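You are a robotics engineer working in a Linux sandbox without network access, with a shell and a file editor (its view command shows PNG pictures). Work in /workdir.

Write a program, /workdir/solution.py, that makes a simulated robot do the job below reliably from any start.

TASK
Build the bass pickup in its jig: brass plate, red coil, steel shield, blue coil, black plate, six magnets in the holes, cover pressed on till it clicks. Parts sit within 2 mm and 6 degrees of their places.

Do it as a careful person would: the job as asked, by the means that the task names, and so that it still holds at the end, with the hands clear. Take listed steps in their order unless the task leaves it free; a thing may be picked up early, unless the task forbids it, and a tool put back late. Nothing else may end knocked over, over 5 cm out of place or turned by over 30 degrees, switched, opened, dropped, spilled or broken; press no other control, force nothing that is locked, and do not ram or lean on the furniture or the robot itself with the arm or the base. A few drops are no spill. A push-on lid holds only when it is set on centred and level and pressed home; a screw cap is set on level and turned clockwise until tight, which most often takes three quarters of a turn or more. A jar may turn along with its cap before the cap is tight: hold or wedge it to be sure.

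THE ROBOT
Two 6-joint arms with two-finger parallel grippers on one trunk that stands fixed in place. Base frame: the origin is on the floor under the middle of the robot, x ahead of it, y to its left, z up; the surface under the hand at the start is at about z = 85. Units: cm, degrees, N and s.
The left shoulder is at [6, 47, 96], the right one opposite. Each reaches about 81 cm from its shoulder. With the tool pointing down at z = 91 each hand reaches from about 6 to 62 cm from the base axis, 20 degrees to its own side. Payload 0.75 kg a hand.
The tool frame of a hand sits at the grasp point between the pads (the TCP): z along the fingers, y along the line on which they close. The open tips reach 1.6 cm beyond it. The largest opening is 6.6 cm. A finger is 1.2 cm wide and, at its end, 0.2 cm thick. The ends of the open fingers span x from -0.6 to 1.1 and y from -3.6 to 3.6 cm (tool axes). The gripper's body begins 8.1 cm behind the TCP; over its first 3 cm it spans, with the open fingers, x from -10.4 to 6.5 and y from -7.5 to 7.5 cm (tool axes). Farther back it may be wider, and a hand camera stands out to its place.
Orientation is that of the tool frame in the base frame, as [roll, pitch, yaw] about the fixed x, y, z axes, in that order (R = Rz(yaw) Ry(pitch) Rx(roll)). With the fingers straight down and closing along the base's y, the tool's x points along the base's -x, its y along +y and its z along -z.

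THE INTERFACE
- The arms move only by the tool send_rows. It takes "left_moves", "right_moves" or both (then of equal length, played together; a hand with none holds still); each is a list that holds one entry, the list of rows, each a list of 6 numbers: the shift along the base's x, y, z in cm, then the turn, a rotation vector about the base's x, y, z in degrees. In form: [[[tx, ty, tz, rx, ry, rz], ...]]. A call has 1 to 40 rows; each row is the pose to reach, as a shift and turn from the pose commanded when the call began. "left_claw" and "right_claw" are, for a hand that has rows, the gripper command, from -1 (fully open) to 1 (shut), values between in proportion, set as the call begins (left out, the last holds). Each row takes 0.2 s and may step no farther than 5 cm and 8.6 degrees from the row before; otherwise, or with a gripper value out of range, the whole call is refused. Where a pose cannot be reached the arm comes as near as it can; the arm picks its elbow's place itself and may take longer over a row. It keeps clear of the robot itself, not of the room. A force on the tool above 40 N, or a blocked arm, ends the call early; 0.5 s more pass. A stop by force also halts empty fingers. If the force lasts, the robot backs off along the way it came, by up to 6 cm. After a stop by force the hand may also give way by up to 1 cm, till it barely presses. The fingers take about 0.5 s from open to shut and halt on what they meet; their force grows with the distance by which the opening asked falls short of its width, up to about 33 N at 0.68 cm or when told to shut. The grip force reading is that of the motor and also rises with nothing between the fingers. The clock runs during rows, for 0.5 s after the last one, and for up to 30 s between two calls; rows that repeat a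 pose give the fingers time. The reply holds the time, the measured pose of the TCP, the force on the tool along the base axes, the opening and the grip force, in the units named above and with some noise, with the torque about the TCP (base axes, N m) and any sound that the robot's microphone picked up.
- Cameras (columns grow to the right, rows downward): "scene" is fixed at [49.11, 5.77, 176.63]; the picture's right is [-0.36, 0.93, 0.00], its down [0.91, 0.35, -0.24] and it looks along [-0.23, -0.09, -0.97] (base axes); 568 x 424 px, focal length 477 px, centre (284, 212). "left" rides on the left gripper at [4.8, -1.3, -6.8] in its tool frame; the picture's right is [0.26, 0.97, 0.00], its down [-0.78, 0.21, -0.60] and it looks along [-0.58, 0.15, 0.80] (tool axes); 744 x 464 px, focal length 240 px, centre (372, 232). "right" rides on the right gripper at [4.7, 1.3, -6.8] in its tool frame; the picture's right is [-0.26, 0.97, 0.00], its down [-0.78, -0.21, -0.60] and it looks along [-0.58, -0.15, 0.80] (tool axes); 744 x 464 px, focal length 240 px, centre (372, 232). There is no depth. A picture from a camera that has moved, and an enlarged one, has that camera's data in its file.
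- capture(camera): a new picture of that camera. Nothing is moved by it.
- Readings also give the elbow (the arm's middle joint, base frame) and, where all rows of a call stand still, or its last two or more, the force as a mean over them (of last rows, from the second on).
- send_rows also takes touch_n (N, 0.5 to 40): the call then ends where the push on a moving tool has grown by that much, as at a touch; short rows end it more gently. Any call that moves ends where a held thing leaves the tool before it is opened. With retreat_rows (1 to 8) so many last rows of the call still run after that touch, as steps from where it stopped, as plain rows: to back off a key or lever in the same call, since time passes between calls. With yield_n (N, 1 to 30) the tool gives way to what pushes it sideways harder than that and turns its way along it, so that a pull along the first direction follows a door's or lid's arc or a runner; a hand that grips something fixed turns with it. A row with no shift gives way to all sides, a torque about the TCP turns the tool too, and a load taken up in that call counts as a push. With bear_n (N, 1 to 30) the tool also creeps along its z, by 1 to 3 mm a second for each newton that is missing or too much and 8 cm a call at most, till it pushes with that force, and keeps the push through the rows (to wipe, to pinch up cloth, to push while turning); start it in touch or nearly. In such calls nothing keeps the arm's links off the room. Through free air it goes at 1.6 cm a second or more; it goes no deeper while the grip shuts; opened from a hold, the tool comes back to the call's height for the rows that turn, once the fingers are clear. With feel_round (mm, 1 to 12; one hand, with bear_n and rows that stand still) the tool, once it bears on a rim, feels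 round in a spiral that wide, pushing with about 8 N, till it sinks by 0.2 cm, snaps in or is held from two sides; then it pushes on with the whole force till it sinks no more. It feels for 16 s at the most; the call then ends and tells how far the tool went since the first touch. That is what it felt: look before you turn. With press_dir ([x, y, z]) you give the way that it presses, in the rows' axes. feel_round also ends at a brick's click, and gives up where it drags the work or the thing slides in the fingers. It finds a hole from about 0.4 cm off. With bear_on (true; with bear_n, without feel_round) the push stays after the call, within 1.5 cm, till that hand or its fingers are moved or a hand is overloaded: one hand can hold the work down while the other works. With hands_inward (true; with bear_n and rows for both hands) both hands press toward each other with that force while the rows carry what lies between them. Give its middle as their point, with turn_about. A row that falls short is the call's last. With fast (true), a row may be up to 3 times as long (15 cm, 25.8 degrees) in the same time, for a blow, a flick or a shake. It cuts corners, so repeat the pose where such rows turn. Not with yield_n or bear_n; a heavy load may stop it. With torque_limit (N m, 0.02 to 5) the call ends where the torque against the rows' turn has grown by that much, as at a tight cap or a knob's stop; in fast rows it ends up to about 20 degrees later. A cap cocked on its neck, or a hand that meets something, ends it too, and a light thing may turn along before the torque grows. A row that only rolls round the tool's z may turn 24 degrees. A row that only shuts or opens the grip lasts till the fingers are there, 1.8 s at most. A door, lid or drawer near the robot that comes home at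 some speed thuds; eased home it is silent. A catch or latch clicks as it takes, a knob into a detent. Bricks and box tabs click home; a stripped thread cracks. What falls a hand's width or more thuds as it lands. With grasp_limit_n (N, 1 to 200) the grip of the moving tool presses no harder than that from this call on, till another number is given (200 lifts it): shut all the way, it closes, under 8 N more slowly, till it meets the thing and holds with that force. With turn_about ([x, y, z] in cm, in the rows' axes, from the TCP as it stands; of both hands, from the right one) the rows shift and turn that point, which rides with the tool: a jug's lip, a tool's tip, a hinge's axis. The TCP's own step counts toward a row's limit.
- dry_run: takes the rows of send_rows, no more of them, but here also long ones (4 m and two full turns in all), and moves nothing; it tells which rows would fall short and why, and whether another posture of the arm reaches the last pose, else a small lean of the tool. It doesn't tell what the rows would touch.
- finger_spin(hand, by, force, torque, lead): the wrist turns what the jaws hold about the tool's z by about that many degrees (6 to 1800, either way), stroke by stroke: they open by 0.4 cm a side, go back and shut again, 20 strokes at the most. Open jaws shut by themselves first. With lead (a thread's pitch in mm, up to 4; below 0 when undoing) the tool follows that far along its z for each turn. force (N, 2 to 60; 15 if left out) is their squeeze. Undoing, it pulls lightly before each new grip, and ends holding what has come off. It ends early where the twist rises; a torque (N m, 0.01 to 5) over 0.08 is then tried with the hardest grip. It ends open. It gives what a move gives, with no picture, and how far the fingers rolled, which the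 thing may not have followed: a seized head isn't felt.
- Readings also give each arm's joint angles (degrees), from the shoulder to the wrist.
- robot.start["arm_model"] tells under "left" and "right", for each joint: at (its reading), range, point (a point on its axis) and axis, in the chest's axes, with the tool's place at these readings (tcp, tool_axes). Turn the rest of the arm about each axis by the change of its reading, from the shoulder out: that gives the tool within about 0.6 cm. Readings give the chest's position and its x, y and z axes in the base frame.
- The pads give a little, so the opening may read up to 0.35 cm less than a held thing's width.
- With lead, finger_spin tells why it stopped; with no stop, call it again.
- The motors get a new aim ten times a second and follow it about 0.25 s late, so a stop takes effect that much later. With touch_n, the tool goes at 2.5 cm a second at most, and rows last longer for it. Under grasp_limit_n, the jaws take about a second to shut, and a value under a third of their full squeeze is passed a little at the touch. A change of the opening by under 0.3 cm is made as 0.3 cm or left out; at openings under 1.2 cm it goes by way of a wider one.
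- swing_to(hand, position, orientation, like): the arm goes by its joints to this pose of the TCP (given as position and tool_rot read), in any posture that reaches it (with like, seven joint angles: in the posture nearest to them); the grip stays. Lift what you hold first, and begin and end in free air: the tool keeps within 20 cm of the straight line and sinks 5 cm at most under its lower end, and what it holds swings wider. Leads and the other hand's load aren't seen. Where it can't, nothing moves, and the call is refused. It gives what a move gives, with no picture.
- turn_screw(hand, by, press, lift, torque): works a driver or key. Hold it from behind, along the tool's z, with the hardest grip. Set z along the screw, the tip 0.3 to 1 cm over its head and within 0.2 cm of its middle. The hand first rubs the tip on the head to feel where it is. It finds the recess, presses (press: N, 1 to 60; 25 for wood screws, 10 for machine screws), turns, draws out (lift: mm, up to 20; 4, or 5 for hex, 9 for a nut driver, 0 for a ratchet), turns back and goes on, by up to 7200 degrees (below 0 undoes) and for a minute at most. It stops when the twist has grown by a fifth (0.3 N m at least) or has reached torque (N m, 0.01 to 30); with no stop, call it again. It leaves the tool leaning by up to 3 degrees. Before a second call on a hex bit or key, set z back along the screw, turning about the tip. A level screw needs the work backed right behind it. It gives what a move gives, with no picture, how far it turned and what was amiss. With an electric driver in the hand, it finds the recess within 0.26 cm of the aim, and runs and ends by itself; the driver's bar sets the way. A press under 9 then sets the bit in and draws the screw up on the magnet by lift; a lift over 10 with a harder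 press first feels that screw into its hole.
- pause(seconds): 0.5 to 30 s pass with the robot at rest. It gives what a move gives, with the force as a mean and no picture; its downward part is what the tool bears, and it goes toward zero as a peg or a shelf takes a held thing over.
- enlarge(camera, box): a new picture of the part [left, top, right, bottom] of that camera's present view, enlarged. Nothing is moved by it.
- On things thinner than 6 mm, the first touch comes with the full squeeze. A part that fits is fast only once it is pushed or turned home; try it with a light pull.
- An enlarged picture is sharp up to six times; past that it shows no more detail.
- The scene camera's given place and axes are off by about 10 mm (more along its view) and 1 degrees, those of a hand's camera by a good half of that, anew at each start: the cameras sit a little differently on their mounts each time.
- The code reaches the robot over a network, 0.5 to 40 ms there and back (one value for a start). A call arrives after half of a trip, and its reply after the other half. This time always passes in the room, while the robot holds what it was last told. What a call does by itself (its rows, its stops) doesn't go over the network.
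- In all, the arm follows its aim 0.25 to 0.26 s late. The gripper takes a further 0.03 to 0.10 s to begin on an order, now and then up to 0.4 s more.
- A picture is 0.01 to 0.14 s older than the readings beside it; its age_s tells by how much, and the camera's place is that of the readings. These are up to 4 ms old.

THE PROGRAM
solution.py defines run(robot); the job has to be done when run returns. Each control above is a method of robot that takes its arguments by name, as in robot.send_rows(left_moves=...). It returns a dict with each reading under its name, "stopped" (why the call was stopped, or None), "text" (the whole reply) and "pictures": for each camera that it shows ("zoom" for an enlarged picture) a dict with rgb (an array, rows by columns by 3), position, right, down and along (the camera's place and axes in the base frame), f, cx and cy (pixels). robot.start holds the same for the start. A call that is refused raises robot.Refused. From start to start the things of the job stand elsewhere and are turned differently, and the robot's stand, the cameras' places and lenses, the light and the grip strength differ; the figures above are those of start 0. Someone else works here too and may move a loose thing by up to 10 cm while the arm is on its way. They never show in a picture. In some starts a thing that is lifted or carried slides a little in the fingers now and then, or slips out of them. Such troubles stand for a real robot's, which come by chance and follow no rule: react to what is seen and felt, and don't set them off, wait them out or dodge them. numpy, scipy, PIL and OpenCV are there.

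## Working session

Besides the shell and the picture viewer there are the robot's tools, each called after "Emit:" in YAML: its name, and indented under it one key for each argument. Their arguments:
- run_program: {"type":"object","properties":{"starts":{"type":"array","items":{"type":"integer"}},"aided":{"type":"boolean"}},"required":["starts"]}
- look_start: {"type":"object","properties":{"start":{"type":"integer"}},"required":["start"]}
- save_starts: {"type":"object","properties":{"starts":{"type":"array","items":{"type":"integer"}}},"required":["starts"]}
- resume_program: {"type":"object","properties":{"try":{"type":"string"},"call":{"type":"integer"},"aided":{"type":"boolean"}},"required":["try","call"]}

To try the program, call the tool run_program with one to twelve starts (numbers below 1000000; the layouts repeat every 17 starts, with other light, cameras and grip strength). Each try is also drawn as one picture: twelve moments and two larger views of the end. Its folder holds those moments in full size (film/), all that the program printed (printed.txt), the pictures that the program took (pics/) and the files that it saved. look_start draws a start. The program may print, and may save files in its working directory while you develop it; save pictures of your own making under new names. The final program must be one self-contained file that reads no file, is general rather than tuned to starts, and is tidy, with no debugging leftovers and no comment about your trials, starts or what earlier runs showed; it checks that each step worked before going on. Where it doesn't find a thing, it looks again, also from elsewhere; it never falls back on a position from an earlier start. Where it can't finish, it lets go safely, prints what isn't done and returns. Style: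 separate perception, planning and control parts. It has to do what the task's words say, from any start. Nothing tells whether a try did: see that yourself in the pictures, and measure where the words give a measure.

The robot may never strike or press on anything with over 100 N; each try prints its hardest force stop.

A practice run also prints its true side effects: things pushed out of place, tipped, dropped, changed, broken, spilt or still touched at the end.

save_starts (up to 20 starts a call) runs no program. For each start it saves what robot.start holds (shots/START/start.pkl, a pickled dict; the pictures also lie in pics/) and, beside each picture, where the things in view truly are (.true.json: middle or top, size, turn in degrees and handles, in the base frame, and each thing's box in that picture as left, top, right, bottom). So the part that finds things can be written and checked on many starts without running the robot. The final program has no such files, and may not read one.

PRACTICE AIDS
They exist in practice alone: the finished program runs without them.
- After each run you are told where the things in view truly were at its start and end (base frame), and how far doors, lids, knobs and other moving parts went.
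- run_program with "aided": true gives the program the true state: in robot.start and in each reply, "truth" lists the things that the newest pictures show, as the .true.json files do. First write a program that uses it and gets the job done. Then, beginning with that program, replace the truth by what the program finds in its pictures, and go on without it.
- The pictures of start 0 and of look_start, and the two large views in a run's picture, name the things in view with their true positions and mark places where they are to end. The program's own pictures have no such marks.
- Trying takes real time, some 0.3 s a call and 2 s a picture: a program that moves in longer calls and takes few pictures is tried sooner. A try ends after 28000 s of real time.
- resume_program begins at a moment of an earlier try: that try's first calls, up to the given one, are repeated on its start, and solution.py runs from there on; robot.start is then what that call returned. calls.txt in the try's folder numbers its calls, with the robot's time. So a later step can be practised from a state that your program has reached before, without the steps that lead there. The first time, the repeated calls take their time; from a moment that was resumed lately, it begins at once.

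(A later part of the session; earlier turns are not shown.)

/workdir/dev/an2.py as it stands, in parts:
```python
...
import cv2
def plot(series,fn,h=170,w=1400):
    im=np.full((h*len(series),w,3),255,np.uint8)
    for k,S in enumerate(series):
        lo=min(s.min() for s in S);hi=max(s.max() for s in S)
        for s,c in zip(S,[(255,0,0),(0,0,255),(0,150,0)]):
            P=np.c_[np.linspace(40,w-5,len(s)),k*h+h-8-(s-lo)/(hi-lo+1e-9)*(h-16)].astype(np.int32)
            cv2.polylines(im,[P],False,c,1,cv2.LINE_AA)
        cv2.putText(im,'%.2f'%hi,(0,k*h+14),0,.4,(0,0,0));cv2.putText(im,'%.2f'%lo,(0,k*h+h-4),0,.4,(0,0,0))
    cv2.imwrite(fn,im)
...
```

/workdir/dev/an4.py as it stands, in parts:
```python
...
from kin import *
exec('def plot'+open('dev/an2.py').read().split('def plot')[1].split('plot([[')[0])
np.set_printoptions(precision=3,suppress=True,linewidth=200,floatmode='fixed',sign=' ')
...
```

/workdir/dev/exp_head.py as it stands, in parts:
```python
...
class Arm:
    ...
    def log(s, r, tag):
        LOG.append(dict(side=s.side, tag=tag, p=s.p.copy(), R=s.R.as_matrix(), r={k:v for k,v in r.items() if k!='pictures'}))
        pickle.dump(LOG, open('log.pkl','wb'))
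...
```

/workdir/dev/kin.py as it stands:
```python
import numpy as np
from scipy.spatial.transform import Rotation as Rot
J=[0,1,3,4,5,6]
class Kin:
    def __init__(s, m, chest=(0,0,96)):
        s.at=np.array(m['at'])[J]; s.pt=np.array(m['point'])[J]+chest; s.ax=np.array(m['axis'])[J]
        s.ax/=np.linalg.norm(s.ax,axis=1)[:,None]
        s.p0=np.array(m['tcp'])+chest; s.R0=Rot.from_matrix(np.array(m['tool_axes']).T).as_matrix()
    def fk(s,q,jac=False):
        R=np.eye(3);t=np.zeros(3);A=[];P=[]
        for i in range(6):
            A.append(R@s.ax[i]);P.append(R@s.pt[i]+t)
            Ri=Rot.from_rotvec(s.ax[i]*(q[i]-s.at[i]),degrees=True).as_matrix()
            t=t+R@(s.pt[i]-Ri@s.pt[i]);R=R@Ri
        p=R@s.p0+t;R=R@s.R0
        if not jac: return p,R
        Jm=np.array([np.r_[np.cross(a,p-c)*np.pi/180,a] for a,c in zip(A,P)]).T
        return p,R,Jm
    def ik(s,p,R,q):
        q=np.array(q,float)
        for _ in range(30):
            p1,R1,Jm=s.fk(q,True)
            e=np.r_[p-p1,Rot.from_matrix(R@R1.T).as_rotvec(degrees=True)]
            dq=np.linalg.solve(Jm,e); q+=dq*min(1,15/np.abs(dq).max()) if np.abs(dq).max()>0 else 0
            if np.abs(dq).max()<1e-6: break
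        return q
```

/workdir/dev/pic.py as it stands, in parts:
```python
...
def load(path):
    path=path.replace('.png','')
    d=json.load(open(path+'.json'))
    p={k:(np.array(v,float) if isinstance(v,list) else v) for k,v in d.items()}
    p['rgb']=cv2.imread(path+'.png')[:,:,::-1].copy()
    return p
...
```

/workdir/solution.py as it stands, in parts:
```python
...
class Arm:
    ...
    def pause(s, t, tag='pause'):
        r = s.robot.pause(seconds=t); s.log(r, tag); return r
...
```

View /workdir/dev/a.png

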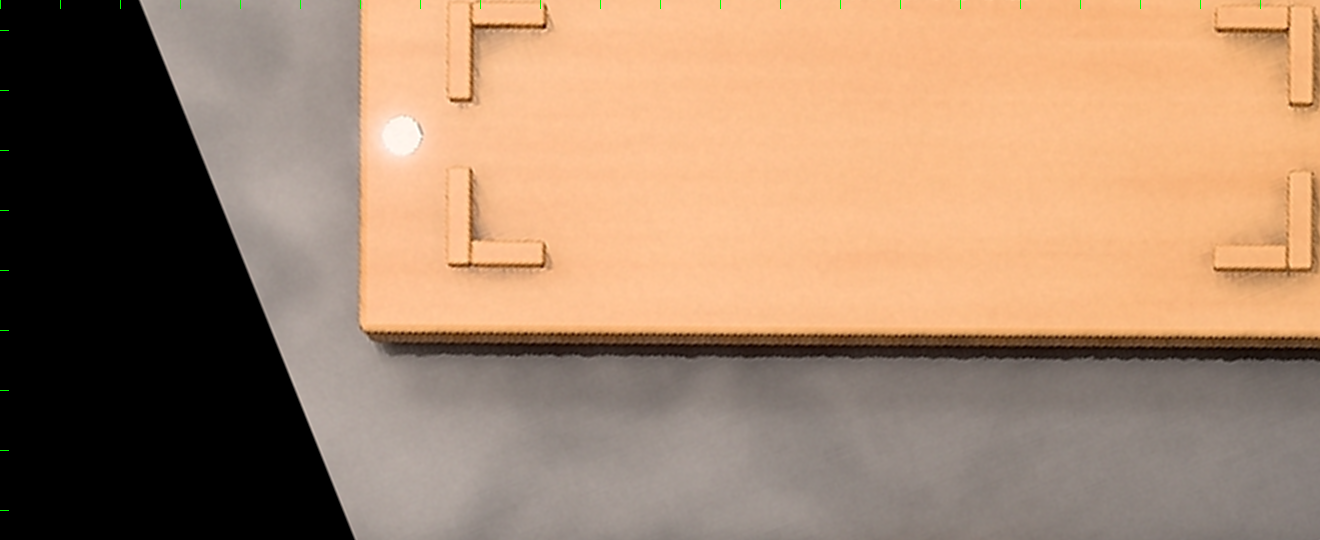

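View /workdir/dev/b.png

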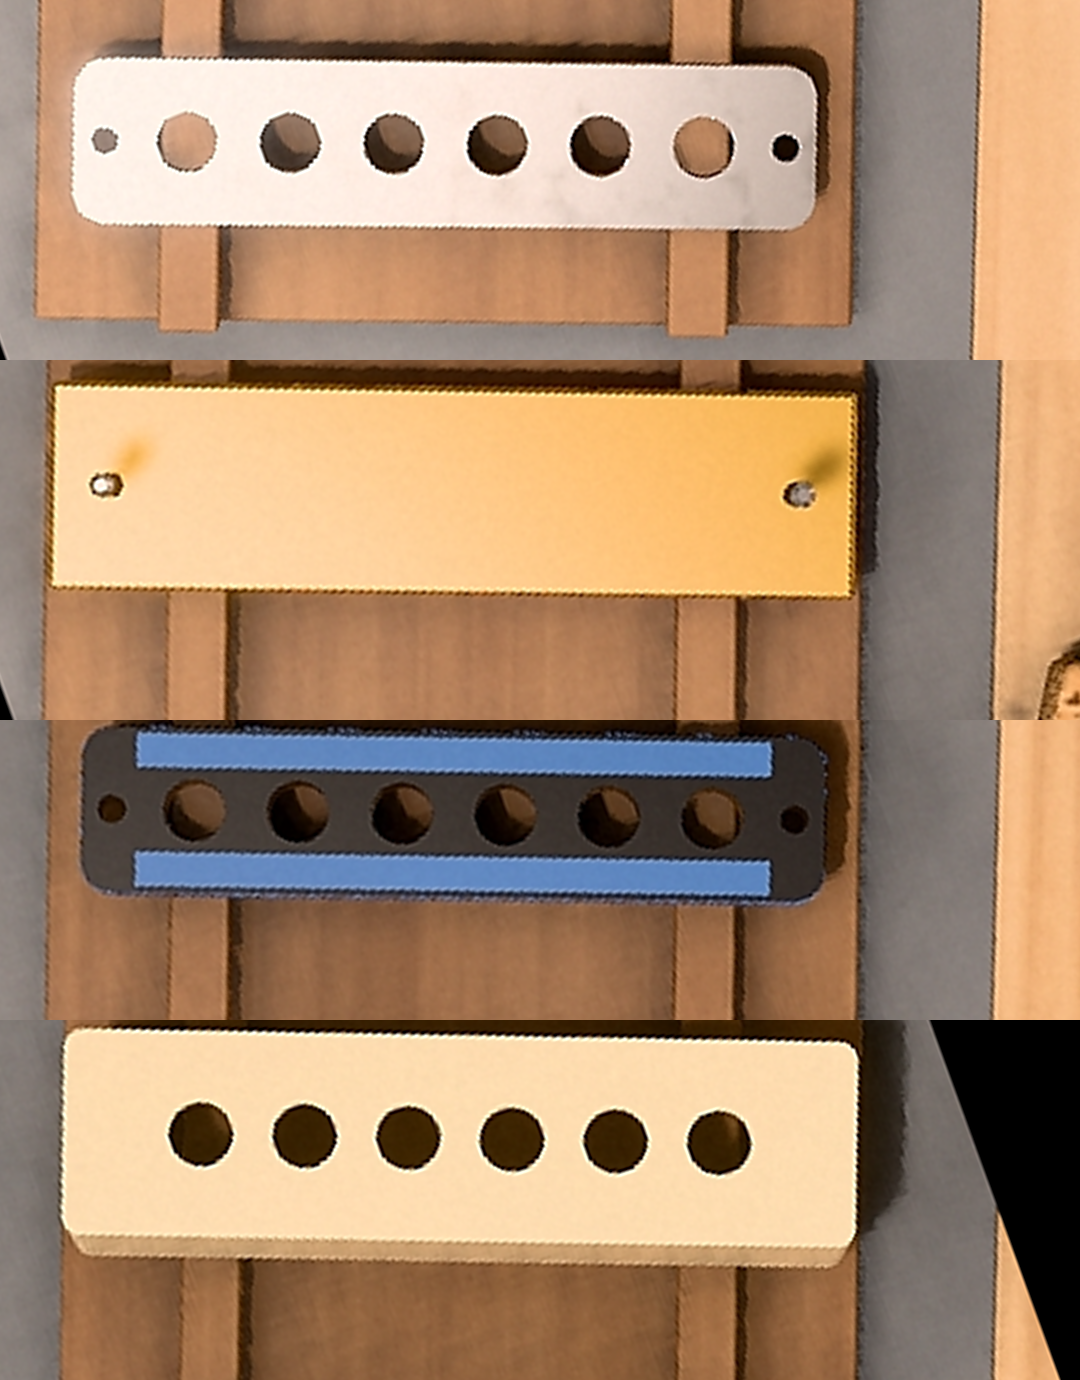

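```bash
mkdir -p /workdir/src && cd /workdir && cat > src/a_geo.py <<'EOF'
import cv2
import numpy as np
from scipy.spatial.transform import Rotation


# ======================================================================================
# Rigid-body helpers. Poses are 4x4 matrices; lengths are in cm and angles in degrees.
# ======================================================================================

def turn(vector):
    """Rotation matrix of a rotation vector."""
    return cv2.Rodrigues(np.radians(np.asarray(vector, float)))[0]


def turn_vector(matrix):
    return Rotation.from_matrix(matrix).as_rotvec(degrees=True)


def pose(position=(0, 0, 0), rotation=None):
    result = np.eye(4)
    result[:3, 3] = position
    if rotation is not None:
        result[:3, :3] = rotation
    return result


def flat_pose(position, yaw):
    return pose(position, turn([0, 0, yaw]))


def inverse(frame):
    rotation = frame[:3, :3].T
    return pose(-rotation @ frame[:3, 3], rotation)


def apply(frame, points):
    return np.asarray(points, float) @ frame[:3, :3].T + frame[:3, 3]


def difference(goal, frame):
    """Shift and turn, in the outer axes, that take frame to goal."""
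    return np.r_[goal[:3, 3] - frame[:3, 3], turn_vector(goal[:3, :3] @ frame[:3, :3].T)]


def moved(frame, step):
    """Frame shifted and turned about its own origin, in the outer axes."""
    rotation = turn(step[3:]) @ frame[:3, :3] if len(step) > 3 else frame[:3, :3]
    return pose(frame[:3, 3] + step[:3], rotation)


def raised(frame, height):
    return moved(frame, [0, 0, height])


def yaw_of(frame):
    return np.degrees(np.arctan2(frame[1, 0], frame[0, 0]))


def lean_of(frame):
    return np.degrees(np.arccos(np.clip(frame[2, 2], -1, 1)))


def wrap(angle, period=360.0):
    return (angle + period / 2) % period - period / 2


def norm(vector):
    return float(np.linalg.norm(vector))

EOF
cat > dev/ctl0.py <<'EOF'
import pickle,time
LOG=[]
JOINTS = [0, 1, 3, 4, 5, 6]
class Kinematics:
    def __init__(self, model, chest):
        self.zero = np.array(model['at'])[JOINTS]
        self.points = np.array(model['point'])[JOINTS] + chest
        axes = np.array(model['axis'])[JOINTS]
        self.axes = axes / np.linalg.norm(axes, axis=1)[:, None]
        self.home = pose(np.array(model['tcp']) + chest, Rotation.from_matrix(np.array(model['tool_axes']).T).as_matrix())
    def forward(self, joints):
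        frame, axes, points = np.eye(4), [], []
        for axis, point, angle in zip(self.axes, self.points, joints - self.zero):
            axes.append(frame[:3, :3] @ axis)
            points.append(apply(frame, point))
            rotation = turn(axis * angle)
            frame = frame @ pose(point - rotation @ point, rotation)
        frame = frame @ self.home
        return frame, np.c_[np.radians(np.cross(axes, frame[:3, 3] - np.array(points))), axes].T
    def solve(self, goal, joints):
        joints = np.array(joints, float)
        for _ in range(40):
            frame, jacobian = self.forward(joints)
            error = difference(goal, frame)
            if norm(error) < 1e-4: return joints
            step = np.linalg.solve(jacobian.T @ jacobian + 1e-6 * np.eye(6), jacobian.T @ error)
            joints += step / max(1, np.abs(step).max() / 15)
        return None
SLACK=np.array([.12,1.3,.45,.1,.1,.15])
class Arm:
    def __init__(s, robot, side):
        s.robot, s.side = robot, side
        s.kin=Kinematics(robot.start['arm_model'][side], np.array(robot.start['chest position']))
        s.read(robot.start); s.aim=s.q.copy(); s.off=np.zeros(6)
    def read(s,r):
        q=np.array(r[s.side+'_joint angles'])[JOINTS]
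        T=pose(r[s.side+'_position'],Rotation.from_euler('xyz',r[s.side+'_tool_rot'],degrees=True).as_matrix())
        F,Jm=s.kin.forward(q);w=np.array([250]*3+[30]*3)
        s.q=q+np.linalg.lstsq(np.r_[Jm*w[:,None],np.eye(6)*30],np.r_[difference(T,F)*w,np.zeros(6)],rcond=None)[0]
        s.T=s.kin.forward(s.q)[0]
        f=np.array(r[s.side+'_force']);m=r[s.side+'_torque']+np.cross(-T[:3,2]*.2,f)
        s.tau=Jm.T@np.r_[f*.573,m]
    def go(s,goal,claw=None,relax=True,tag='',speed=2.5,**kw):
        d=difference(goal,s.T);n=int(np.ceil(max(norm(d[:3])/speed,norm(d[3:])/6,1)))
        path=[s.q]
        for k in range(1,n+1): path.append(s.kin.solve(moved(s.T,d*k/n),path[-1]))
        aims=[];bias=np.clip(s.aim-s.q-s.off,-SLACK,SLACK);sg=np.zeros(6)
        for a,b in zip(path,path[1:]):
            mv=np.abs(b-a)>.03; sg=np.where(mv,np.sign(b-a),sg)
            nb=np.where(mv,sg*SLACK,bias)
            if abs(nb[1]-bias[1])>.5: aims.append(a+s.off+np.where(np.arange(6)==1,nb,bias))
            bias=nb;aims.append(b+s.off+bias)
        aims.append(aims[-1]); far=aims[-1]
        if relax: aims.append(path[-1]+s.off+bias*[1,0,1,1,1,1])
        T0=s.kin.forward(s.aim)[0]
        rows=[difference(s.kin.forward(a)[0],T0).tolist() for a in aims]
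        a={s.side+'_moves':[rows]}
        if claw is not None:a[s.side+'_claw']=claw
        q0=s.q;r=s.robot.send_rows(**a,**kw);s.read(r);s.aim=aims[-1]
        if r['stopped'] or 'reach' in r['text']: print(r['text'])
        err=path[-1]-s.q
        LOG.append(dict(side=s.side,tag=tag,q0=q0,goal=path[-1],q=s.q,aim=s.aim,far=far,sg=sg,off=s.off.copy(),tau=s.tau,err=difference(goal,s.T),T=s.T,r={k:v for k,v in r.items() if k not in('pictures','truth')}))
        pickle.dump(LOG,open('log.pkl','wb'))
        e=s.aim-s.q+s.tau/[6,2.64,3.5,2,3,1e9]
        s.off=s.off+np.array([.4,.6,.4,.4,.4,.4])*(e-s.off)
        return r
def down(p,yaw,tilt=0,roll=0): return pose(p,turn([0,0,yaw])@turn([0,-tilt,0])@turn([roll,0,0])@np.diag([-1.,1,-1]))
EOF
cat src/a_geo.py dev/ctl0.py > solution.py; cat >> solution.py <<'EOF'
def run(robot):
    t0=time.time()
    L, R = Arm(robot,'left'), Arm(robot,'right')
    PICS=[]
    def snap(A,tag,box=None):
        r=robot.capture(camera=A.side) if box is None else robot.enlarge(camera=A.side,box=box)
        p=r['pictures'][A.side if box is None else 'zoom']
        PICS.append(dict(p,side=A.side,tag=tag,q=A.q,T=A.T,tau=A.tau,opening=LOG[-1]['r'][A.side+'_opening'],n=len(LOG)-1))
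    L.go(down([30,32,106],0)); R.go(down([34,-34,98],0))
    for c in (-.5,0,.2,.6,1,-1):
        R.go(R.T,claw=c); snap(R,'finger')
    rng=np.random.default_rng(0)
    R.go(down([34,-20,102],45,15))
    R.go(down([34.4,4.3,100],90,25));snap(R,'jig')
    R.go(down([34.4,4.3,95],90,25));snap(R,'jig')
    p=np.array([34.4,4.3,92.5])
    R.go(down(p,90,25),claw=0);snap(R,'jig');snap(R,'jigz',[186,0,558,232])
    for k in range(22):
        d=rng.normal(size=3)*(.15 if k%4 else .5)
        R.go(down(p+d,90+rng.normal()*.7,25+rng.normal()*.5,rng.normal()*.5),tag='small',relax=k<12);snap(R,'jig')
    for yaw,tilt,roll in ((45,15,0),(45,25,0),(0,25,0),(120,30,0),(90,35,0)):
        R.go(down([33,3,94],yaw,tilt,roll));snap(R,'jig')
    R.go(down([35,-10,99],0,15),claw=-1);snap(R,'all')
    for yaw,tilt,z in ((0,0,96),(0,20,94),(45,15,93),(90,15,93),(45,0,92.5)):
        R.go(down([35.1,-16.6,z],yaw,tilt));snap(R,'mag')
    snap(R,'magz',[186,0,558,232])
    for y in (-13.5,-7.3,-1.1):
        R.go(down([46,y,96],0,25));snap(R,'rack')
        R.go(down([47,y,92],0,25));snap(R,'rack');snap(R,'rackz',[186,0,558,232])
        R.go(down([47,y,96],0,25))
    R.go(down([40,-30,100],0,0))
    for y in (18.5,11.9,5.5):
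        L.go(down([46,y,97],0,20));snap(L,'rack')
        L.go(down([47,y,93],0,25));snap(L,'rack');snap(L,'rackz',[186,0,558,232])
        L.go(down([47,y,97],0,25))
    for yaw,tilt,z in ((0,10,97),(-45,15,94),(-90,25,96),(-90,25,92),(-90,15,92)):
        L.go(down([34.4,4.3,z],yaw,tilt));snap(L,'jig')
    for k in range(10):
        d=rng.normal(size=3)*(.15 if k%4 else .5)
        L.go(down(p+d,-90+rng.normal()*.7,15+rng.normal()*.5,rng.normal()*.5),tag='small');snap(L,'jig')
    L.go(down([36,0,102],-90,25))
    L.go(down([38,-8,103],-90,50));snap(L,'other');snap(L,'otherz',[250,100,500,260])
    pickle.dump(PICS,open('pics.pkl','wb'))
    print('real', time.time()-t0)
EOF
```

```text
(no output)
```

Emit:
run_program:
  starts: [0]

```text
start 0: the program ran to its end; ended at 147 s after 160 calls; force stops 0; side effects: none; picture: runs/005_start0/film.png
truly, at the start (base frame, cm): brass plate middle [48.1, 5.5, 87.7], turned 1.0 degrees; red coil middle [48.2, -7.3, 86.8], turned 1.0 degrees; steel shield middle [48.3, -13.5, 86.4], turned 1.0 degrees; blue coil middle [48.1, 11.9, 86.8], turned 1.0 degrees; black plate middle [48.2, -1.1, 86.4], turned 1.0 degrees; pole magnet middle [33.2, -12.6, 86.9], turned -90.0 degrees; pole magnet middle [33.2, -16.6, 86.9], turned -90.0 degrees; pole magnet middle [33.2, -20.6, 86.9], turned -90.0 degrees; pole magnet middle [37.0, -12.6, 86.9], turned -90.0 degrees; pole magnet middle [37.0, -16.6, 86.9], turned -90.0 degrees; pole magnet middle [37.0, -20.6, 86.9], turned -90.0 degrees; pickup cover middle [48.0, 18.5, 87.6], turned 1.0 degrees; magnet rack middle [35.1, -16.6, 85.7], turned -90.0 degrees; pickup parts rack middle [48.1, 2.3, 85.6], turned -89.0 degrees; sanding block middle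 [63.0, -1.0, 86.5], turned -10.0 degrees; felt buffing block middle [63.0, -13.0, 86.5], turned -78.0 degrees
truly, at the end (base frame, cm): brass plate middle [48.1, 5.5, 87.7], turned 1.0 degrees; red coil middle [48.2, -7.3, 86.8], turned 1.0 degrees; steel shield middle [48.3, -13.5, 86.4], turned 1.0 degrees; blue coil middle [48.1, 11.9, 86.8], turned 1.0 degrees; black plate middle [48.2, -1.1, 86.4], turned 1.0 degrees; pole magnet middle [33.2, -16.6, 86.9], turned -90.0 degrees; pole magnet middle [33.2, -20.6, 86.9], turned -90.0 degrees; pole magnet middle [37.0, -12.6, 86.9], turned -90.0 degrees; pole magnet middle [37.0, -16.6, 86.9], turned -90.0 degrees; pole magnet middle [37.0, -20.6, 86.9], turned -90.0 degrees; pickup cover middle [48.0, 18.5, 87.6], turned 1.0 degrees; magnet rack middle [35.1, -16.6, 85.7], turned -90.0 degrees; pickup parts rack middle [48.1, 2.3, 85.6], turned -89.0 degrees; wax tin lid middle [65.0, -23.0, 87.9], turned -90.0 degrees; wax tin middle [65.0, -23.0, 86.4], turned -90.0 degrees; felt buffing block middle [63.0, -13.0, 86.5], turned -78.0 degrees
real 183.69247817993164
```

```bash
cd /workdir && python3 -c "
import pickle,numpy as np,cv2
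np.set_printoptions(precision=2,suppress=True,linewidth=200,floatmode='fixed',sign=' ')
L=pickle.load(open('runs/005_start0/log.pkl','rb'))
for e in L[7:]:
    print(e['side'][0],e['tag'][:1] or '-',e['err'][:3],e['goal']-e['q'],e['off'],'%.1f'%e['tau'][1],int(e['sg'][1]),'%.0f'%np.linalg.norm(e['r'][e['side']+'_force']))
P=pickle.load(open('runs/005_start0/pics.pkl','rb'))
print([(i,p['tag']) for i,p in enumerate(P) if p['tag']!='jig'])
def m(ix,fn):
    ims=[P[i]['rgb'] for i in ix]
    cv2.imwrite(fn,np.vstack([np.hstack(ims[k:k+2]) for k in range(0,len(ims),2)])[:,:,::-1])
m([2,5,8,9,len(P)-2,len(P)-1],'dev/a.png')
"
```

```text
r - [ 0.04  0.02  0.00] [ 0.00 -0.02  0.01  0.01 -0.15 -0.00] [ 0.50  0.97 -0.44 -0.49 -0.34  0.67] -0.5 0 4
r - [-0.01 -0.15  0.59] [ 0.20 -1.09  0.30 -0.75 -0.37  0.41] [ 0.51  0.85 -0.29 -0.49 -0.42  0.67] 1.9 1 5
r - [ 0.35 -0.20  1.36] [-0.21 -1.55  0.40 -0.53 -0.68 -0.29] [ 0.61  0.62 -0.18 -0.76 -0.59  0.78] 0.5 1 5
r - [ 0.24  0.03  0.85] [ 0.01 -0.84  0.00 -0.60 -0.45  0.49] [ 0.52 -0.19 -0.10 -0.94 -0.79  0.60] 0.7 -1 10
r - [ 0.12  0.05  0.59] [ 0.02 -0.72  0.31 -0.21 -0.60  0.30] [ 0.51 -0.52 -0.01 -1.15 -0.98  0.74] 1.6 1 13
r s [ 0.05  0.07  0.64] [ 0.01 -0.60 -0.03 -0.03 -0.14  0.08] [ 0.45 -0.59  0.18 -1.18 -1.23  0.80] 1.6 -1 11
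r s [ 0.04 -0.08 -0.06] [-0.08 -0.02  0.12  0.04  0.01 -0.41] [ 0.41 -0.59  0.22 -1.23 -1.28  0.89] -0.4 -1 4
r s [ 0.13  0.20  0.81] [ 0.03 -0.46 -0.61 -0.17  0.19  0.39] [ 0.41 -0.70  0.15 -1.24 -1.27  0.79] 2.4 -1 15
r s [ 0.00  0.01  0.37] [ 0.03 -0.51  0.28 -0.05 -0.29  0.33] [ 0.43 -0.42 -0.01 -1.24 -1.19  0.88] -0.1 1 16
r s [ 0.03  0.20  0.73] [ 0.07 -0.37 -0.61 -0.00  0.31 -0.05] [ 0.40 -0.74  0.14 -1.25 -1.32  0.95] 1.6 -1 17
r s [ 0.01  0.15  0.75] [ 0.10 -0.59 -0.26 -0.11  0.04  0.18] [ 0.41 -0.60 -0.10 -1.30 -1.24  0.99] 1.7 -1 16
r s [ 0.04 -0.03  0.23] [-0.05 -0.32  0.19  0.04 -0.17  0.12] [ 0.49 -0.58 -0.20 -1.29 -1.18  1.00] 0.1 1 10
r s [ 0.09  0.07  0.54] [-0.07 -0.40 -0.20  0.12  0.02 -0.16] [ 0.44 -0.74 -0.12 -1.33 -1.20  0.99] 1.7 -1 19
r s [-0.17 -0.16  0.19] [ 0.06 -0.57  0.62 -0.04  0.01 -0.23] [ 0.37 -0.58 -0.20 -1.26 -1.18  0.99] 1.0 1 3
r s [-0.07 -0.03  0.66] [ 0.03 -0.97  0.60  0.10 -0.40  0.08] [ 0.41 -0.70 -0.10 -1.31 -1.10  0.96] 1.8 -1 18
r s [ 0.20  0.02  0.63] [-0.13 -0.46 -0.28 -0.09  0.09 -0.23] [ 0.45 -0.88  0.15 -1.29 -1.25  0.93] 2.1 -1 19
r s [-0.07  0.03  0.37] [ 0.07 -0.38  0.02  0.01  0.08 -0.00] [ 0.38 -0.68  0.05 -1.30 -1.21  0.90] 0.5 1 4
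r s [-0.12 -0.10  0.21] [ 0.07 -0.61  0.71 -0.03 -0.36 -0.39] [ 0.38 -0.80 -0.02 -1.33 -1.10  0.96] 4.6 -1 10
r s [ 0.08  0.02  0.20] [-0.01 -0.10 -0.19 -0.17  0.09  0.27] [ 0.40 -0.89  0.36 -1.33 -1.25  0.75] 4.2 -1 26
r s [ 0.07  0.11  0.44] [-0.01 -0.26 -0.28  0.07  0.02 -0.15] [ 0.42 -0.77  0.31 -1.43 -1.20  0.91] -2.3 1 24
r s [ 0.13  0.21  0.65] [-0.05 -0.32 -0.48  0.23 -0.03 -0.08] [ 0.37 -0.66  0.25 -1.38 -1.20  0.80] 4.9 -1 27
r s [ 0.14  0.23  0.62] [-0.04 -0.33 -0.38  0.25 -0.21  0.05] [ 0.38 -0.53  0.12 -1.31 -1.20  0.82] 4.5 -1 26
r s [-0.18 -0.05  0.03] [ 0.19 -0.29  0.40 -0.21 -0.09  0.26] [ 0.35 -0.50  0.01 -1.19 -1.27  0.78] 3.6 -1 7
r s [-0.05  0.08  0.25] [ 0.09 -0.24 -0.00 -0.01 -0.09  0.15] [ 0.42 -0.64  0.22 -1.30 -1.28  0.95] 3.3 -1 21
r s [-0.04 -0.14 -0.31] [-0.02 -0.07  0.66 -0.02 -0.44 -0.18] [ 0.46 -0.81  0.26 -1.28 -1.35  0.94] 2.6 -1 9
r s [-0.07  0.07  0.13] [ 0.14  0.02 -0.31 -0.23  0.29  0.25] [ 0.43 -1.03  0.59 -1.27 -1.53  0.81] -2.7 1 24
r s [ 0.03  0.13  0.55] [ 0.01 -0.40 -0.21  0.12 -0.02 -0.11] [ 0.52 -0.85  0.49 -1.38 -1.49  0.97] 4.7 -1 28
r - [ 0.19 -0.22  0.13] [-0.44  0.51 -1.34  0.60  1.85 -0.35] [ 0.57 -0.81  0.43 -1.31 -1.43  0.87] -0.2 1 15
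r - [ 0.21 -0.03  0.60] [-0.12 -0.16 -0.90 -0.16  1.07  0.21] [ 0.44 -0.54 -0.09 -1.10 -0.69  0.79] 1.9 -1 13
r - [ 0.07 -0.08  0.14] [-0.47  0.36 -1.28  1.37  1.27 -1.05] [ 0.44 -0.20 -0.38 -1.23 -0.29  0.94] 0.5 1 2
r - [-0.01  0.01  0.33] [ 0.11 -1.68  2.52  0.18 -2.71 -0.64] [ 0.28  0.12 -0.99 -0.71  0.29  0.58] -0.3 1 5
r - [ 0.09  0.12  0.07] [ 0.26 -0.08  0.01 -0.81 -0.69  0.91] [ 0.30 -0.96 -0.11 -0.63 -0.75  0.26] 1.6 -1 14
r - [-0.07 -0.10 -0.17] [-0.30  0.63 -0.85  0.89  1.39 -0.51] [ 0.39 -0.64 -0.10 -0.99 -1.01  0.68] 1.0 1 9
r - [-0.05  0.14  0.18] [ 0.03  0.19 -0.63  0.33  0.68 -0.20] [ 0.24 -0.02 -0.40 -0.67 -0.46  0.54] 0.9 -1 7
r - [ 0.05  0.07  0.04] [-0.04  0.30 -0.56  0.26  0.57 -0.07] [ 0.22  0.30 -0.57 -0.51 -0.16  0.40] -0.5 -1 1
r - [-0.02 -0.05  0.13] [ 0.37 -0.43  0.39 -1.08 -0.43  1.22] [ 0.25  0.36 -0.63 -0.42 -0.02  0.43] 0.2 1 11
r - [ 0.14  0.21  0.26] [ 0.32 -0.78  0.70 -0.32 -1.78 -0.01] [ 0.35  0.15 -0.39 -0.82 -0.20  0.86] 1.5 1 7
r - [-0.10 -0.02  0.32] [ 0.14 -0.31 -0.18 -0.15  0.58 -0.01] [ 0.45  0.03 -0.07 -0.91 -0.88  0.80] 1.3 1 6
r - [ 0.05 -0.19  0.72] [-0.25 -0.37 -0.93  0.56  1.44 -0.36] [ 0.54  0.14 -0.12 -0.98 -0.61  0.85] 0.7 1 9
r - [ 0.30  0.05  0.65] [-0.31 -0.10 -1.18  0.68  0.89 -0.56] [ 0.48  0.07 -0.47 -0.81 -0.02  0.77] 0.3 1 4
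r - [ 0.12  0.08  0.33] [-0.06  0.13 -0.88  0.23  0.71 -0.11] [ 0.31  0.08 -0.67 -0.57  0.29  0.60] 1.1 -1 7
r - [ 0.06  0.01  0.29] [-0.11 -0.18 -0.24  0.23  0.11 -0.23] [ 0.25  0.40 -1.01 -0.46  0.62  0.50] 0.1 1 15
r - [ 0.25  0.22  0.75] [-0.10 -0.08 -1.26  0.29  0.65 -0.38] [ 0.26  0.31 -1.05 -0.43  0.69  0.47] -0.0 1 2
r - [ 0.02 -0.08  0.47] [-0.14 -0.63  0.24  0.20 -0.17 -0.22] [ 0.20  0.26 -1.38 -0.33  0.85  0.37] 1.7 -1 3
r - [ 0.16 -0.20  0.65] [-0.21 -0.60 -0.04 -0.05  0.19 -0.31] [ 0.12  0.27 -1.36 -0.21  0.83  0.23] 1.3 1 23
r - [ 0.25  0.11  0.66] [-0.13 -0.01 -1.13  0.05  0.42 -0.49] [ 0.09  0.20 -1.67 -0.17  0.98  0.04] -0.6 1 6
r - [ 0.05  0.02 -0.02] [ 0.01  0.31 -0.54 -0.12  0.31 -0.03] [-0.01  0.05 -1.91 -0.16  1.11 -0.09] 0.6 1 2
r - [-0.54 -0.20 -0.74] [ 0.36 -0.77  2.42 -0.52 -1.55  0.71] [-0.04  0.39 -2.26 -0.15  1.27 -0.16] 1.1 -1 10
l - [ 0.31 -0.05  0.19] [-0.10  0.28 -0.71 -0.24  0.16  0.37] [ 0.21 -0.01  0.30 -0.30 -0.31  0.16] -0.1 1 11
l - [ 0.45 -0.38  0.88] [ 0.19  0.08 -1.70 -0.38  0.98  0.58] [ 0.21  0.14  0.09 -0.41 -0.27  0.37] 1.2 1 12
l - [ 0.05  0.07 -0.11] [ 0.01  0.27 -0.22 -0.25  0.36  0.15] [ 0.31  0.46 -0.60 -0.57  0.14  0.66] -0.5 -1 14
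l - [ 0.25  0.03  0.71] [-0.29 -0.19 -1.02  0.29  0.70 -0.60] [ 0.36  0.51 -0.61 -0.64  0.28  0.66] 0.3 1 13
l - [ 0.24  0.04  1.02] [-0.27 -0.81 -0.55  0.28  0.41 -0.44] [ 0.31  0.45 -0.98 -0.51  0.53  0.48] 1.0 1 3
l - [ 0.03 -0.03  0.31] [ 0.02 -0.09 -0.43  0.01  0.40  0.15] [ 0.22  0.19 -0.98 -0.42  0.60  0.37] 1.9 -1 4
l - [-0.05 -0.00  0.31] [-0.04 -0.41  0.15  0.22 -0.09  0.04] [ 0.20  0.56 -1.19 -0.36  0.80  0.37] 0.2 1 18
l - [ 0.12 -0.05  0.82] [-0.02 -0.74 -0.06 -0.18 -0.14 -0.00] [ 0.21  0.35 -1.10 -0.24  0.75  0.32] 1.4 1 17
l - [ 0.24  0.02  0.37] [-0.21 -0.06 -0.51  0.05  0.04 -0.11] [ 0.23  0.23 -1.09 -0.32  0.72  0.38] 1.3 -1 15
l - [ 0.31 -0.16  0.51] [-0.23 -0.09 -0.79  0.05  0.02 -0.40] [ 0.15  0.49 -1.23 -0.28  0.72  0.28] 1.1 -1 3
l - [ 0.09 -0.08  0.70] [ 0.37 -0.98  0.44 -1.23 -0.82  1.04] [ 0.12  0.70 -1.35 -0.23  0.72  0.18] 1.7 -1 10
l - [-0.12  0.13  0.07] [ 0.30 -1.23  1.96 -0.39 -2.30  0.24] [ 0.23  0.50 -1.08 -0.69  0.37  0.54] 0.2 -1 2
l - [ 0.09 -0.21  0.17] [ 0.30 -0.52  0.73 -0.23 -1.82  0.27] [ 0.32 -0.18 -0.40 -0.81 -0.49  0.57] 1.1 1 13
l - [-0.04  0.15 -0.11] [ 0.10 -0.32  0.73 -0.44 -0.60  0.35] [ 0.46 -0.24 -0.12 -0.89 -1.19  0.62] -0.3 1 13
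l s [ 0.12  0.02  0.34] [-0.03 -0.44  0.08 -0.24 -0.22  0.07] [ 0.51 -0.49  0.21 -1.08 -1.45  0.82] 0.9 -1 7
l s [-0.11 -0.02  0.24] [ 0.21 -0.34  0.08 -0.31  0.05  0.12] [ 0.46 -0.54  0.35 -1.20 -1.55  0.91] 1.1 1 9
l s [ 0.03  0.04  0.39] [-0.06 -0.59  0.26  0.02 -0.20 -0.08] [ 0.52 -0.50  0.41 -1.34 -1.53  1.02] 1.0 1 11
l s [-0.01  0.02  0.08] [-0.04 -0.17  0.15  0.13 -0.10 -0.24] [ 0.55 -0.61  0.58 -1.35 -1.62  1.05] 1.1 -1 3
l s [ 0.21 -0.30  0.64] [ 0.05 -0.36 -0.55 -0.08 -0.21 -0.10] [ 0.50 -0.47  0.59 -1.24 -1.58  0.89] 1.4 1 9
l s [-0.01  0.00  0.21] [ 0.04 -0.25  0.01 -0.09  0.04  0.30] [ 0.48 -0.35  0.47 -1.22 -1.66  0.79] 0.9 -1 6
l s [-0.07 -0.06  0.34] [ 0.05 -0.58  0.39  0.22 -0.47 -0.16] [ 0.56 -0.30  0.26 -1.31 -1.55  0.97] 1.2 -1 12
l s [ 0.08  0.09  0.59] [-0.19 -0.71  0.08  0.15  0.14 -0.32] [ 0.55 -0.38  0.45 -1.25 -1.71  0.97] 0.7 1 6
l s [ 0.20  0.07  0.07] [-0.10  0.07 -0.29 -0.36  0.20  0.37] [ 0.51 -0.64  0.45 -1.22 -1.60  0.90] 0.4 -1 13
l s [ 0.04 -0.24  0.28] [ 0.12 -0.10 -0.33  0.04 -0.17  0.14] [ 0.54 -0.51  0.40 -1.35 -1.54  0.99] 1.1 -1 13
l - [-0.18  0.36  0.63] [-0.07 -1.43  1.26  0.01 -0.43 -0.64] [ 0.55 -0.31  0.28 -1.29 -1.51  0.99] 0.2 1 15
l - [-0.12 -0.07  0.41] [ 0.11 -0.42  0.22  0.34 -0.36 -0.33] [ 0.49 -1.12  0.82 -1.27 -1.70  0.79] 0.9 1 11
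[(0, 'finger'), (1, 'finger'), (2, 'finger'), (3, 'finger'), (4, 'finger'), (5, 'finger'), (9, 'jigz'), (37, 'all'), (38, 'mag'), (39, 'mag'), (40, 'mag'), (41, 'mag'), (42, 'mag'), (43, 'magz'), (44, 'rack'), (45, 'rack'), (46, 'rackz'), (47, 'rack'), (48, 'rack'), (49, 'rackz'), (50, 'rack'), (51, 'rack'), (52, 'rackz'), (53, 'rack'), (54, 'rack'), (55, 'rackz'), (56, 'rack'), (57, 'rack'), (58, 'rackz'), (59, 'rack'), (60, 'rack'), (61, 'rackz'), (77, 'other'), (78, 'otherz')]
```

View /workdir/dev/a.png

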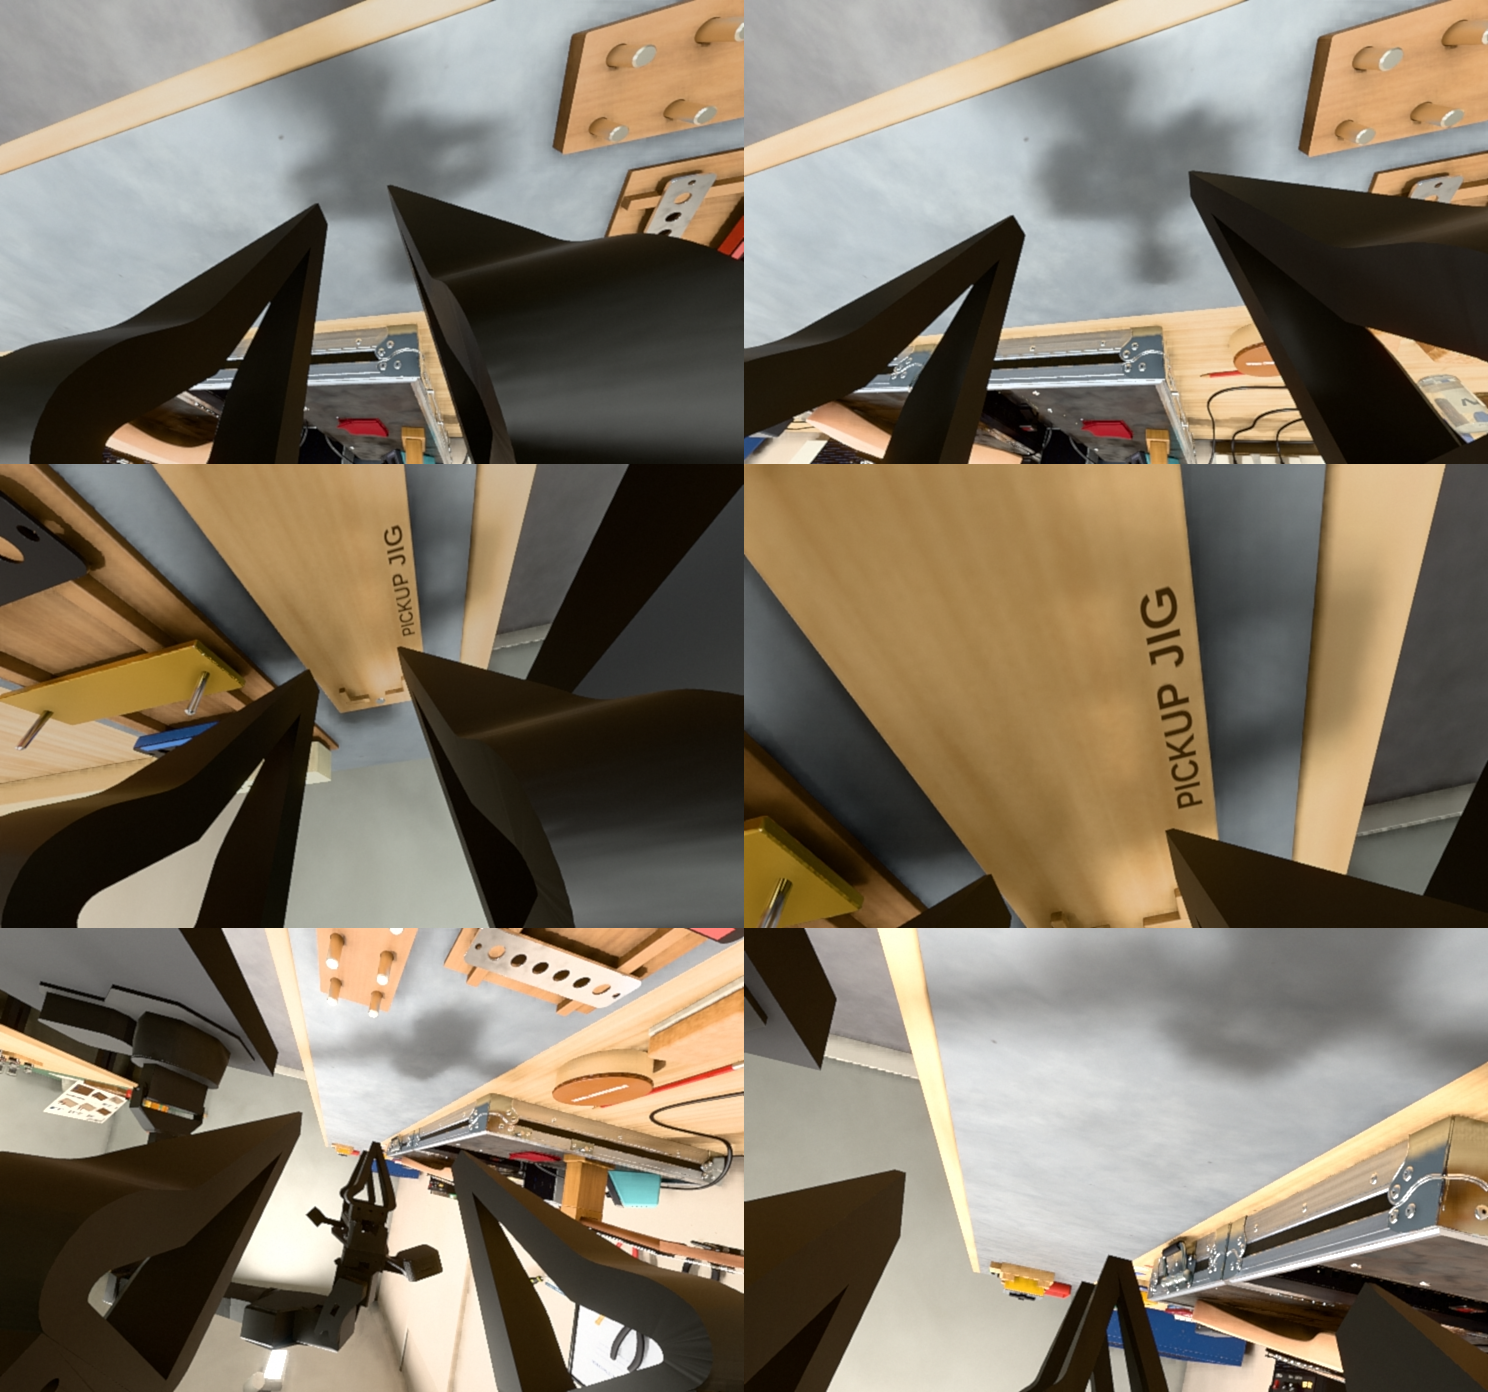

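```bash
cd /workdir && cat src/a_geo.py dev/ctl0.py > solution.py; cat >> solution.py <<'EOF'
def run(robot):
    L, R = Arm(robot,'left'), Arm(robot,'right')
    L.go(down([30,32,106],0)); R.go(down([34,-4,100],45,15))
    for k in range(3): R.go(down([34.4,2,95],90,15))
    OUT=[]
    def rec(r,tag):
        R.read(r);OUT.append((tag,R.q.copy(),R.tau.copy(),R.T[:3,3].copy(),r['time']))
    Z=[0.]*6
    for k in range(6): rec(robot.pause(seconds=.5),'pause')
    for k in range(12): rec(robot.send_rows(right_moves=[[Z]]),'z1')
    for k in range(8): rec(robot.send_rows(right_moves=[[Z]*5]),'z5')
    for k in range(8): rec(robot.send_rows(left_moves=[[Z]]),'left')
    for k in range(12): rec(robot.send_rows(right_moves=[[[0,0,.002*(-1)**k,0,0,0]]]),'tiny')
    for k in range(10): rec(robot.send_rows(right_moves=[[Z]],touch_n=20),'touch')
    for k in range(10): rec(robot.send_rows(right_moves=[[Z]],yield_n=30),'yield')
    for k in range(20): rec(robot.send_rows(right_moves=[[[.035,-.02,0,0,0,0]]]),'stair')
    for k in range(20): rec(robot.send_rows(right_moves=[[[-.035,.02,0,0,0,0]]*4]),'stair4')
    for k in range(12): rec(robot.send_rows(right_moves=[[[.3*(-1)**k,-.2*(-1)**k,0,0,0,0]]*2]),'alt')
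    for k in range(8): rec(robot.send_rows(right_moves=[[[0,0,1,0,0,0],[0,0,2,0,0,0],[0,0,3,0,0,0],[0,0,2,0,0,0],[0,0,1,0,0,0],Z,Z]]),'updown')
    pickle.dump(OUT,open('out.pkl','wb'))
EOF
cat > dev/an5.py <<'EOF'
import pickle,sys,numpy as np,cv2
exec('def plot'+open('dev/an2.py').read().split('def plot')[1].split('plot([[')[0])
O=pickle.load(open(sys.argv[1],'rb'))
Q=np.array([o[1] for o in O]);T=np.array([o[2] for o in O]);P=np.array([o[3] for o in O])
plot([[Q[:,j],Q[:,j].mean()-(T[:,j]-T[:,j].mean())*[.1,.1,.1,.5,.3,1][j]] for j in range(6)]+[[P[:,j]] for j in range(3)],'dev/a.png',h=125)
im=cv2.imread('dev/a.png');xs=np.linspace(40,1395,len(O))
for i,o in enumerate(O):
    if i==0 or o[0]!=O[i-1][0]: cv2.line(im,(int(xs[i]),0),(int(xs[i]),im.shape[0]),(150,150,150));cv2.putText(im,o[0],(int(xs[i])+2,12),0,.45,(0,0,0))
cv2.imwrite('dev/a.png',im)
EOF
```

```text
(no output)
```

Emit:
run_program:
  starts: [1]

```text
start 1: the program ran to its end; ended at 134 s after 131 calls; force stops 0; side effects: none; picture: runs/006_start1/film.png
truly, at the start (base frame, cm): brass plate middle [47.8, 1.3, 87.7], turned -2.0 degrees; red coil middle [47.4, -11.5, 86.8], turned -2.0 degrees; steel shield middle [47.2, -17.7, 86.4], turned -2.0 degrees; blue coil middle [48.1, 7.7, 86.8], turned -2.0 degrees; black plate middle [47.6, -5.3, 86.4], turned -2.0 degrees; pole magnet middle [31.3, -19.0, 86.9], turned -80.0 degrees; pole magnet middle [31.9, -23.0, 86.9], turned -80.0 degrees; pole magnet middle [32.6, -26.9, 86.9], turned -80.0 degrees; pole magnet middle [35.0, -18.4, 86.9], turned -80.0 degrees; pole magnet middle [35.7, -22.3, 86.9], turned -80.0 degrees; pole magnet middle [36.3, -26.3, 86.9], turned -80.0 degrees; pickup cover middle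 [48.3, 14.3, 87.6], turned -2.0 degrees; magnet rack middle [33.8, -22.6, 85.7], turned -80.0 degrees; wax tin lid middle [65.0, -33.0, 87.9], turned -90.0 degrees; pickup parts rack middle [47.7, -1.9, 85.6], turned -92.0 degrees; wax tin middle [65.0, -33.0, 86.4], turned -90.0 degrees
truly, at the end (base frame, cm): brass plate middle [47.8, 1.3, 87.7], turned -2.0 degrees; red coil middle [47.4, -11.5, 86.8], turned -2.0 degrees; steel shield middle [47.2, -17.7, 86.4], turned -2.0 degrees; blue coil middle [48.1, 7.7, 86.8], turned -2.0 degrees; black plate middle [47.6, -5.3, 86.4], turned -2.0 degrees; pole magnet middle [31.3, -19.0, 86.9], turned -80.0 degrees; pole magnet middle [31.9, -23.0, 86.9], turned -80.0 degrees; pole magnet middle [32.6, -26.9, 86.9], turned -80.0 degrees; pole magnet middle [35.0, -18.4, 86.9], turned -80.0 degrees; pole magnet middle [35.7, -22.3, 86.9], turned -80.0 degrees; pole magnet middle [36.3, -26.3, 86.9], turned -80.0 degrees; pickup cover middle [48.3, 14.3, 87.6], turned -2.0 degrees; pickup parts rack middle [47.7, -1.9, 85.6], turned -92.0 degrees; magnet rack middle [33.8, -22.6, 85.7], turned -80.0 degrees; sanding block middle [63.0, -11.0, 86.5], turned -10.0 degrees; felt buffing block middle [63.0, -23.0, 86.5], turned -78.0 degrees
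```

```bash
cd /workdir && python3 dev/an5.py runs/006_start1/out.pkl
```

```text
(no output)
```

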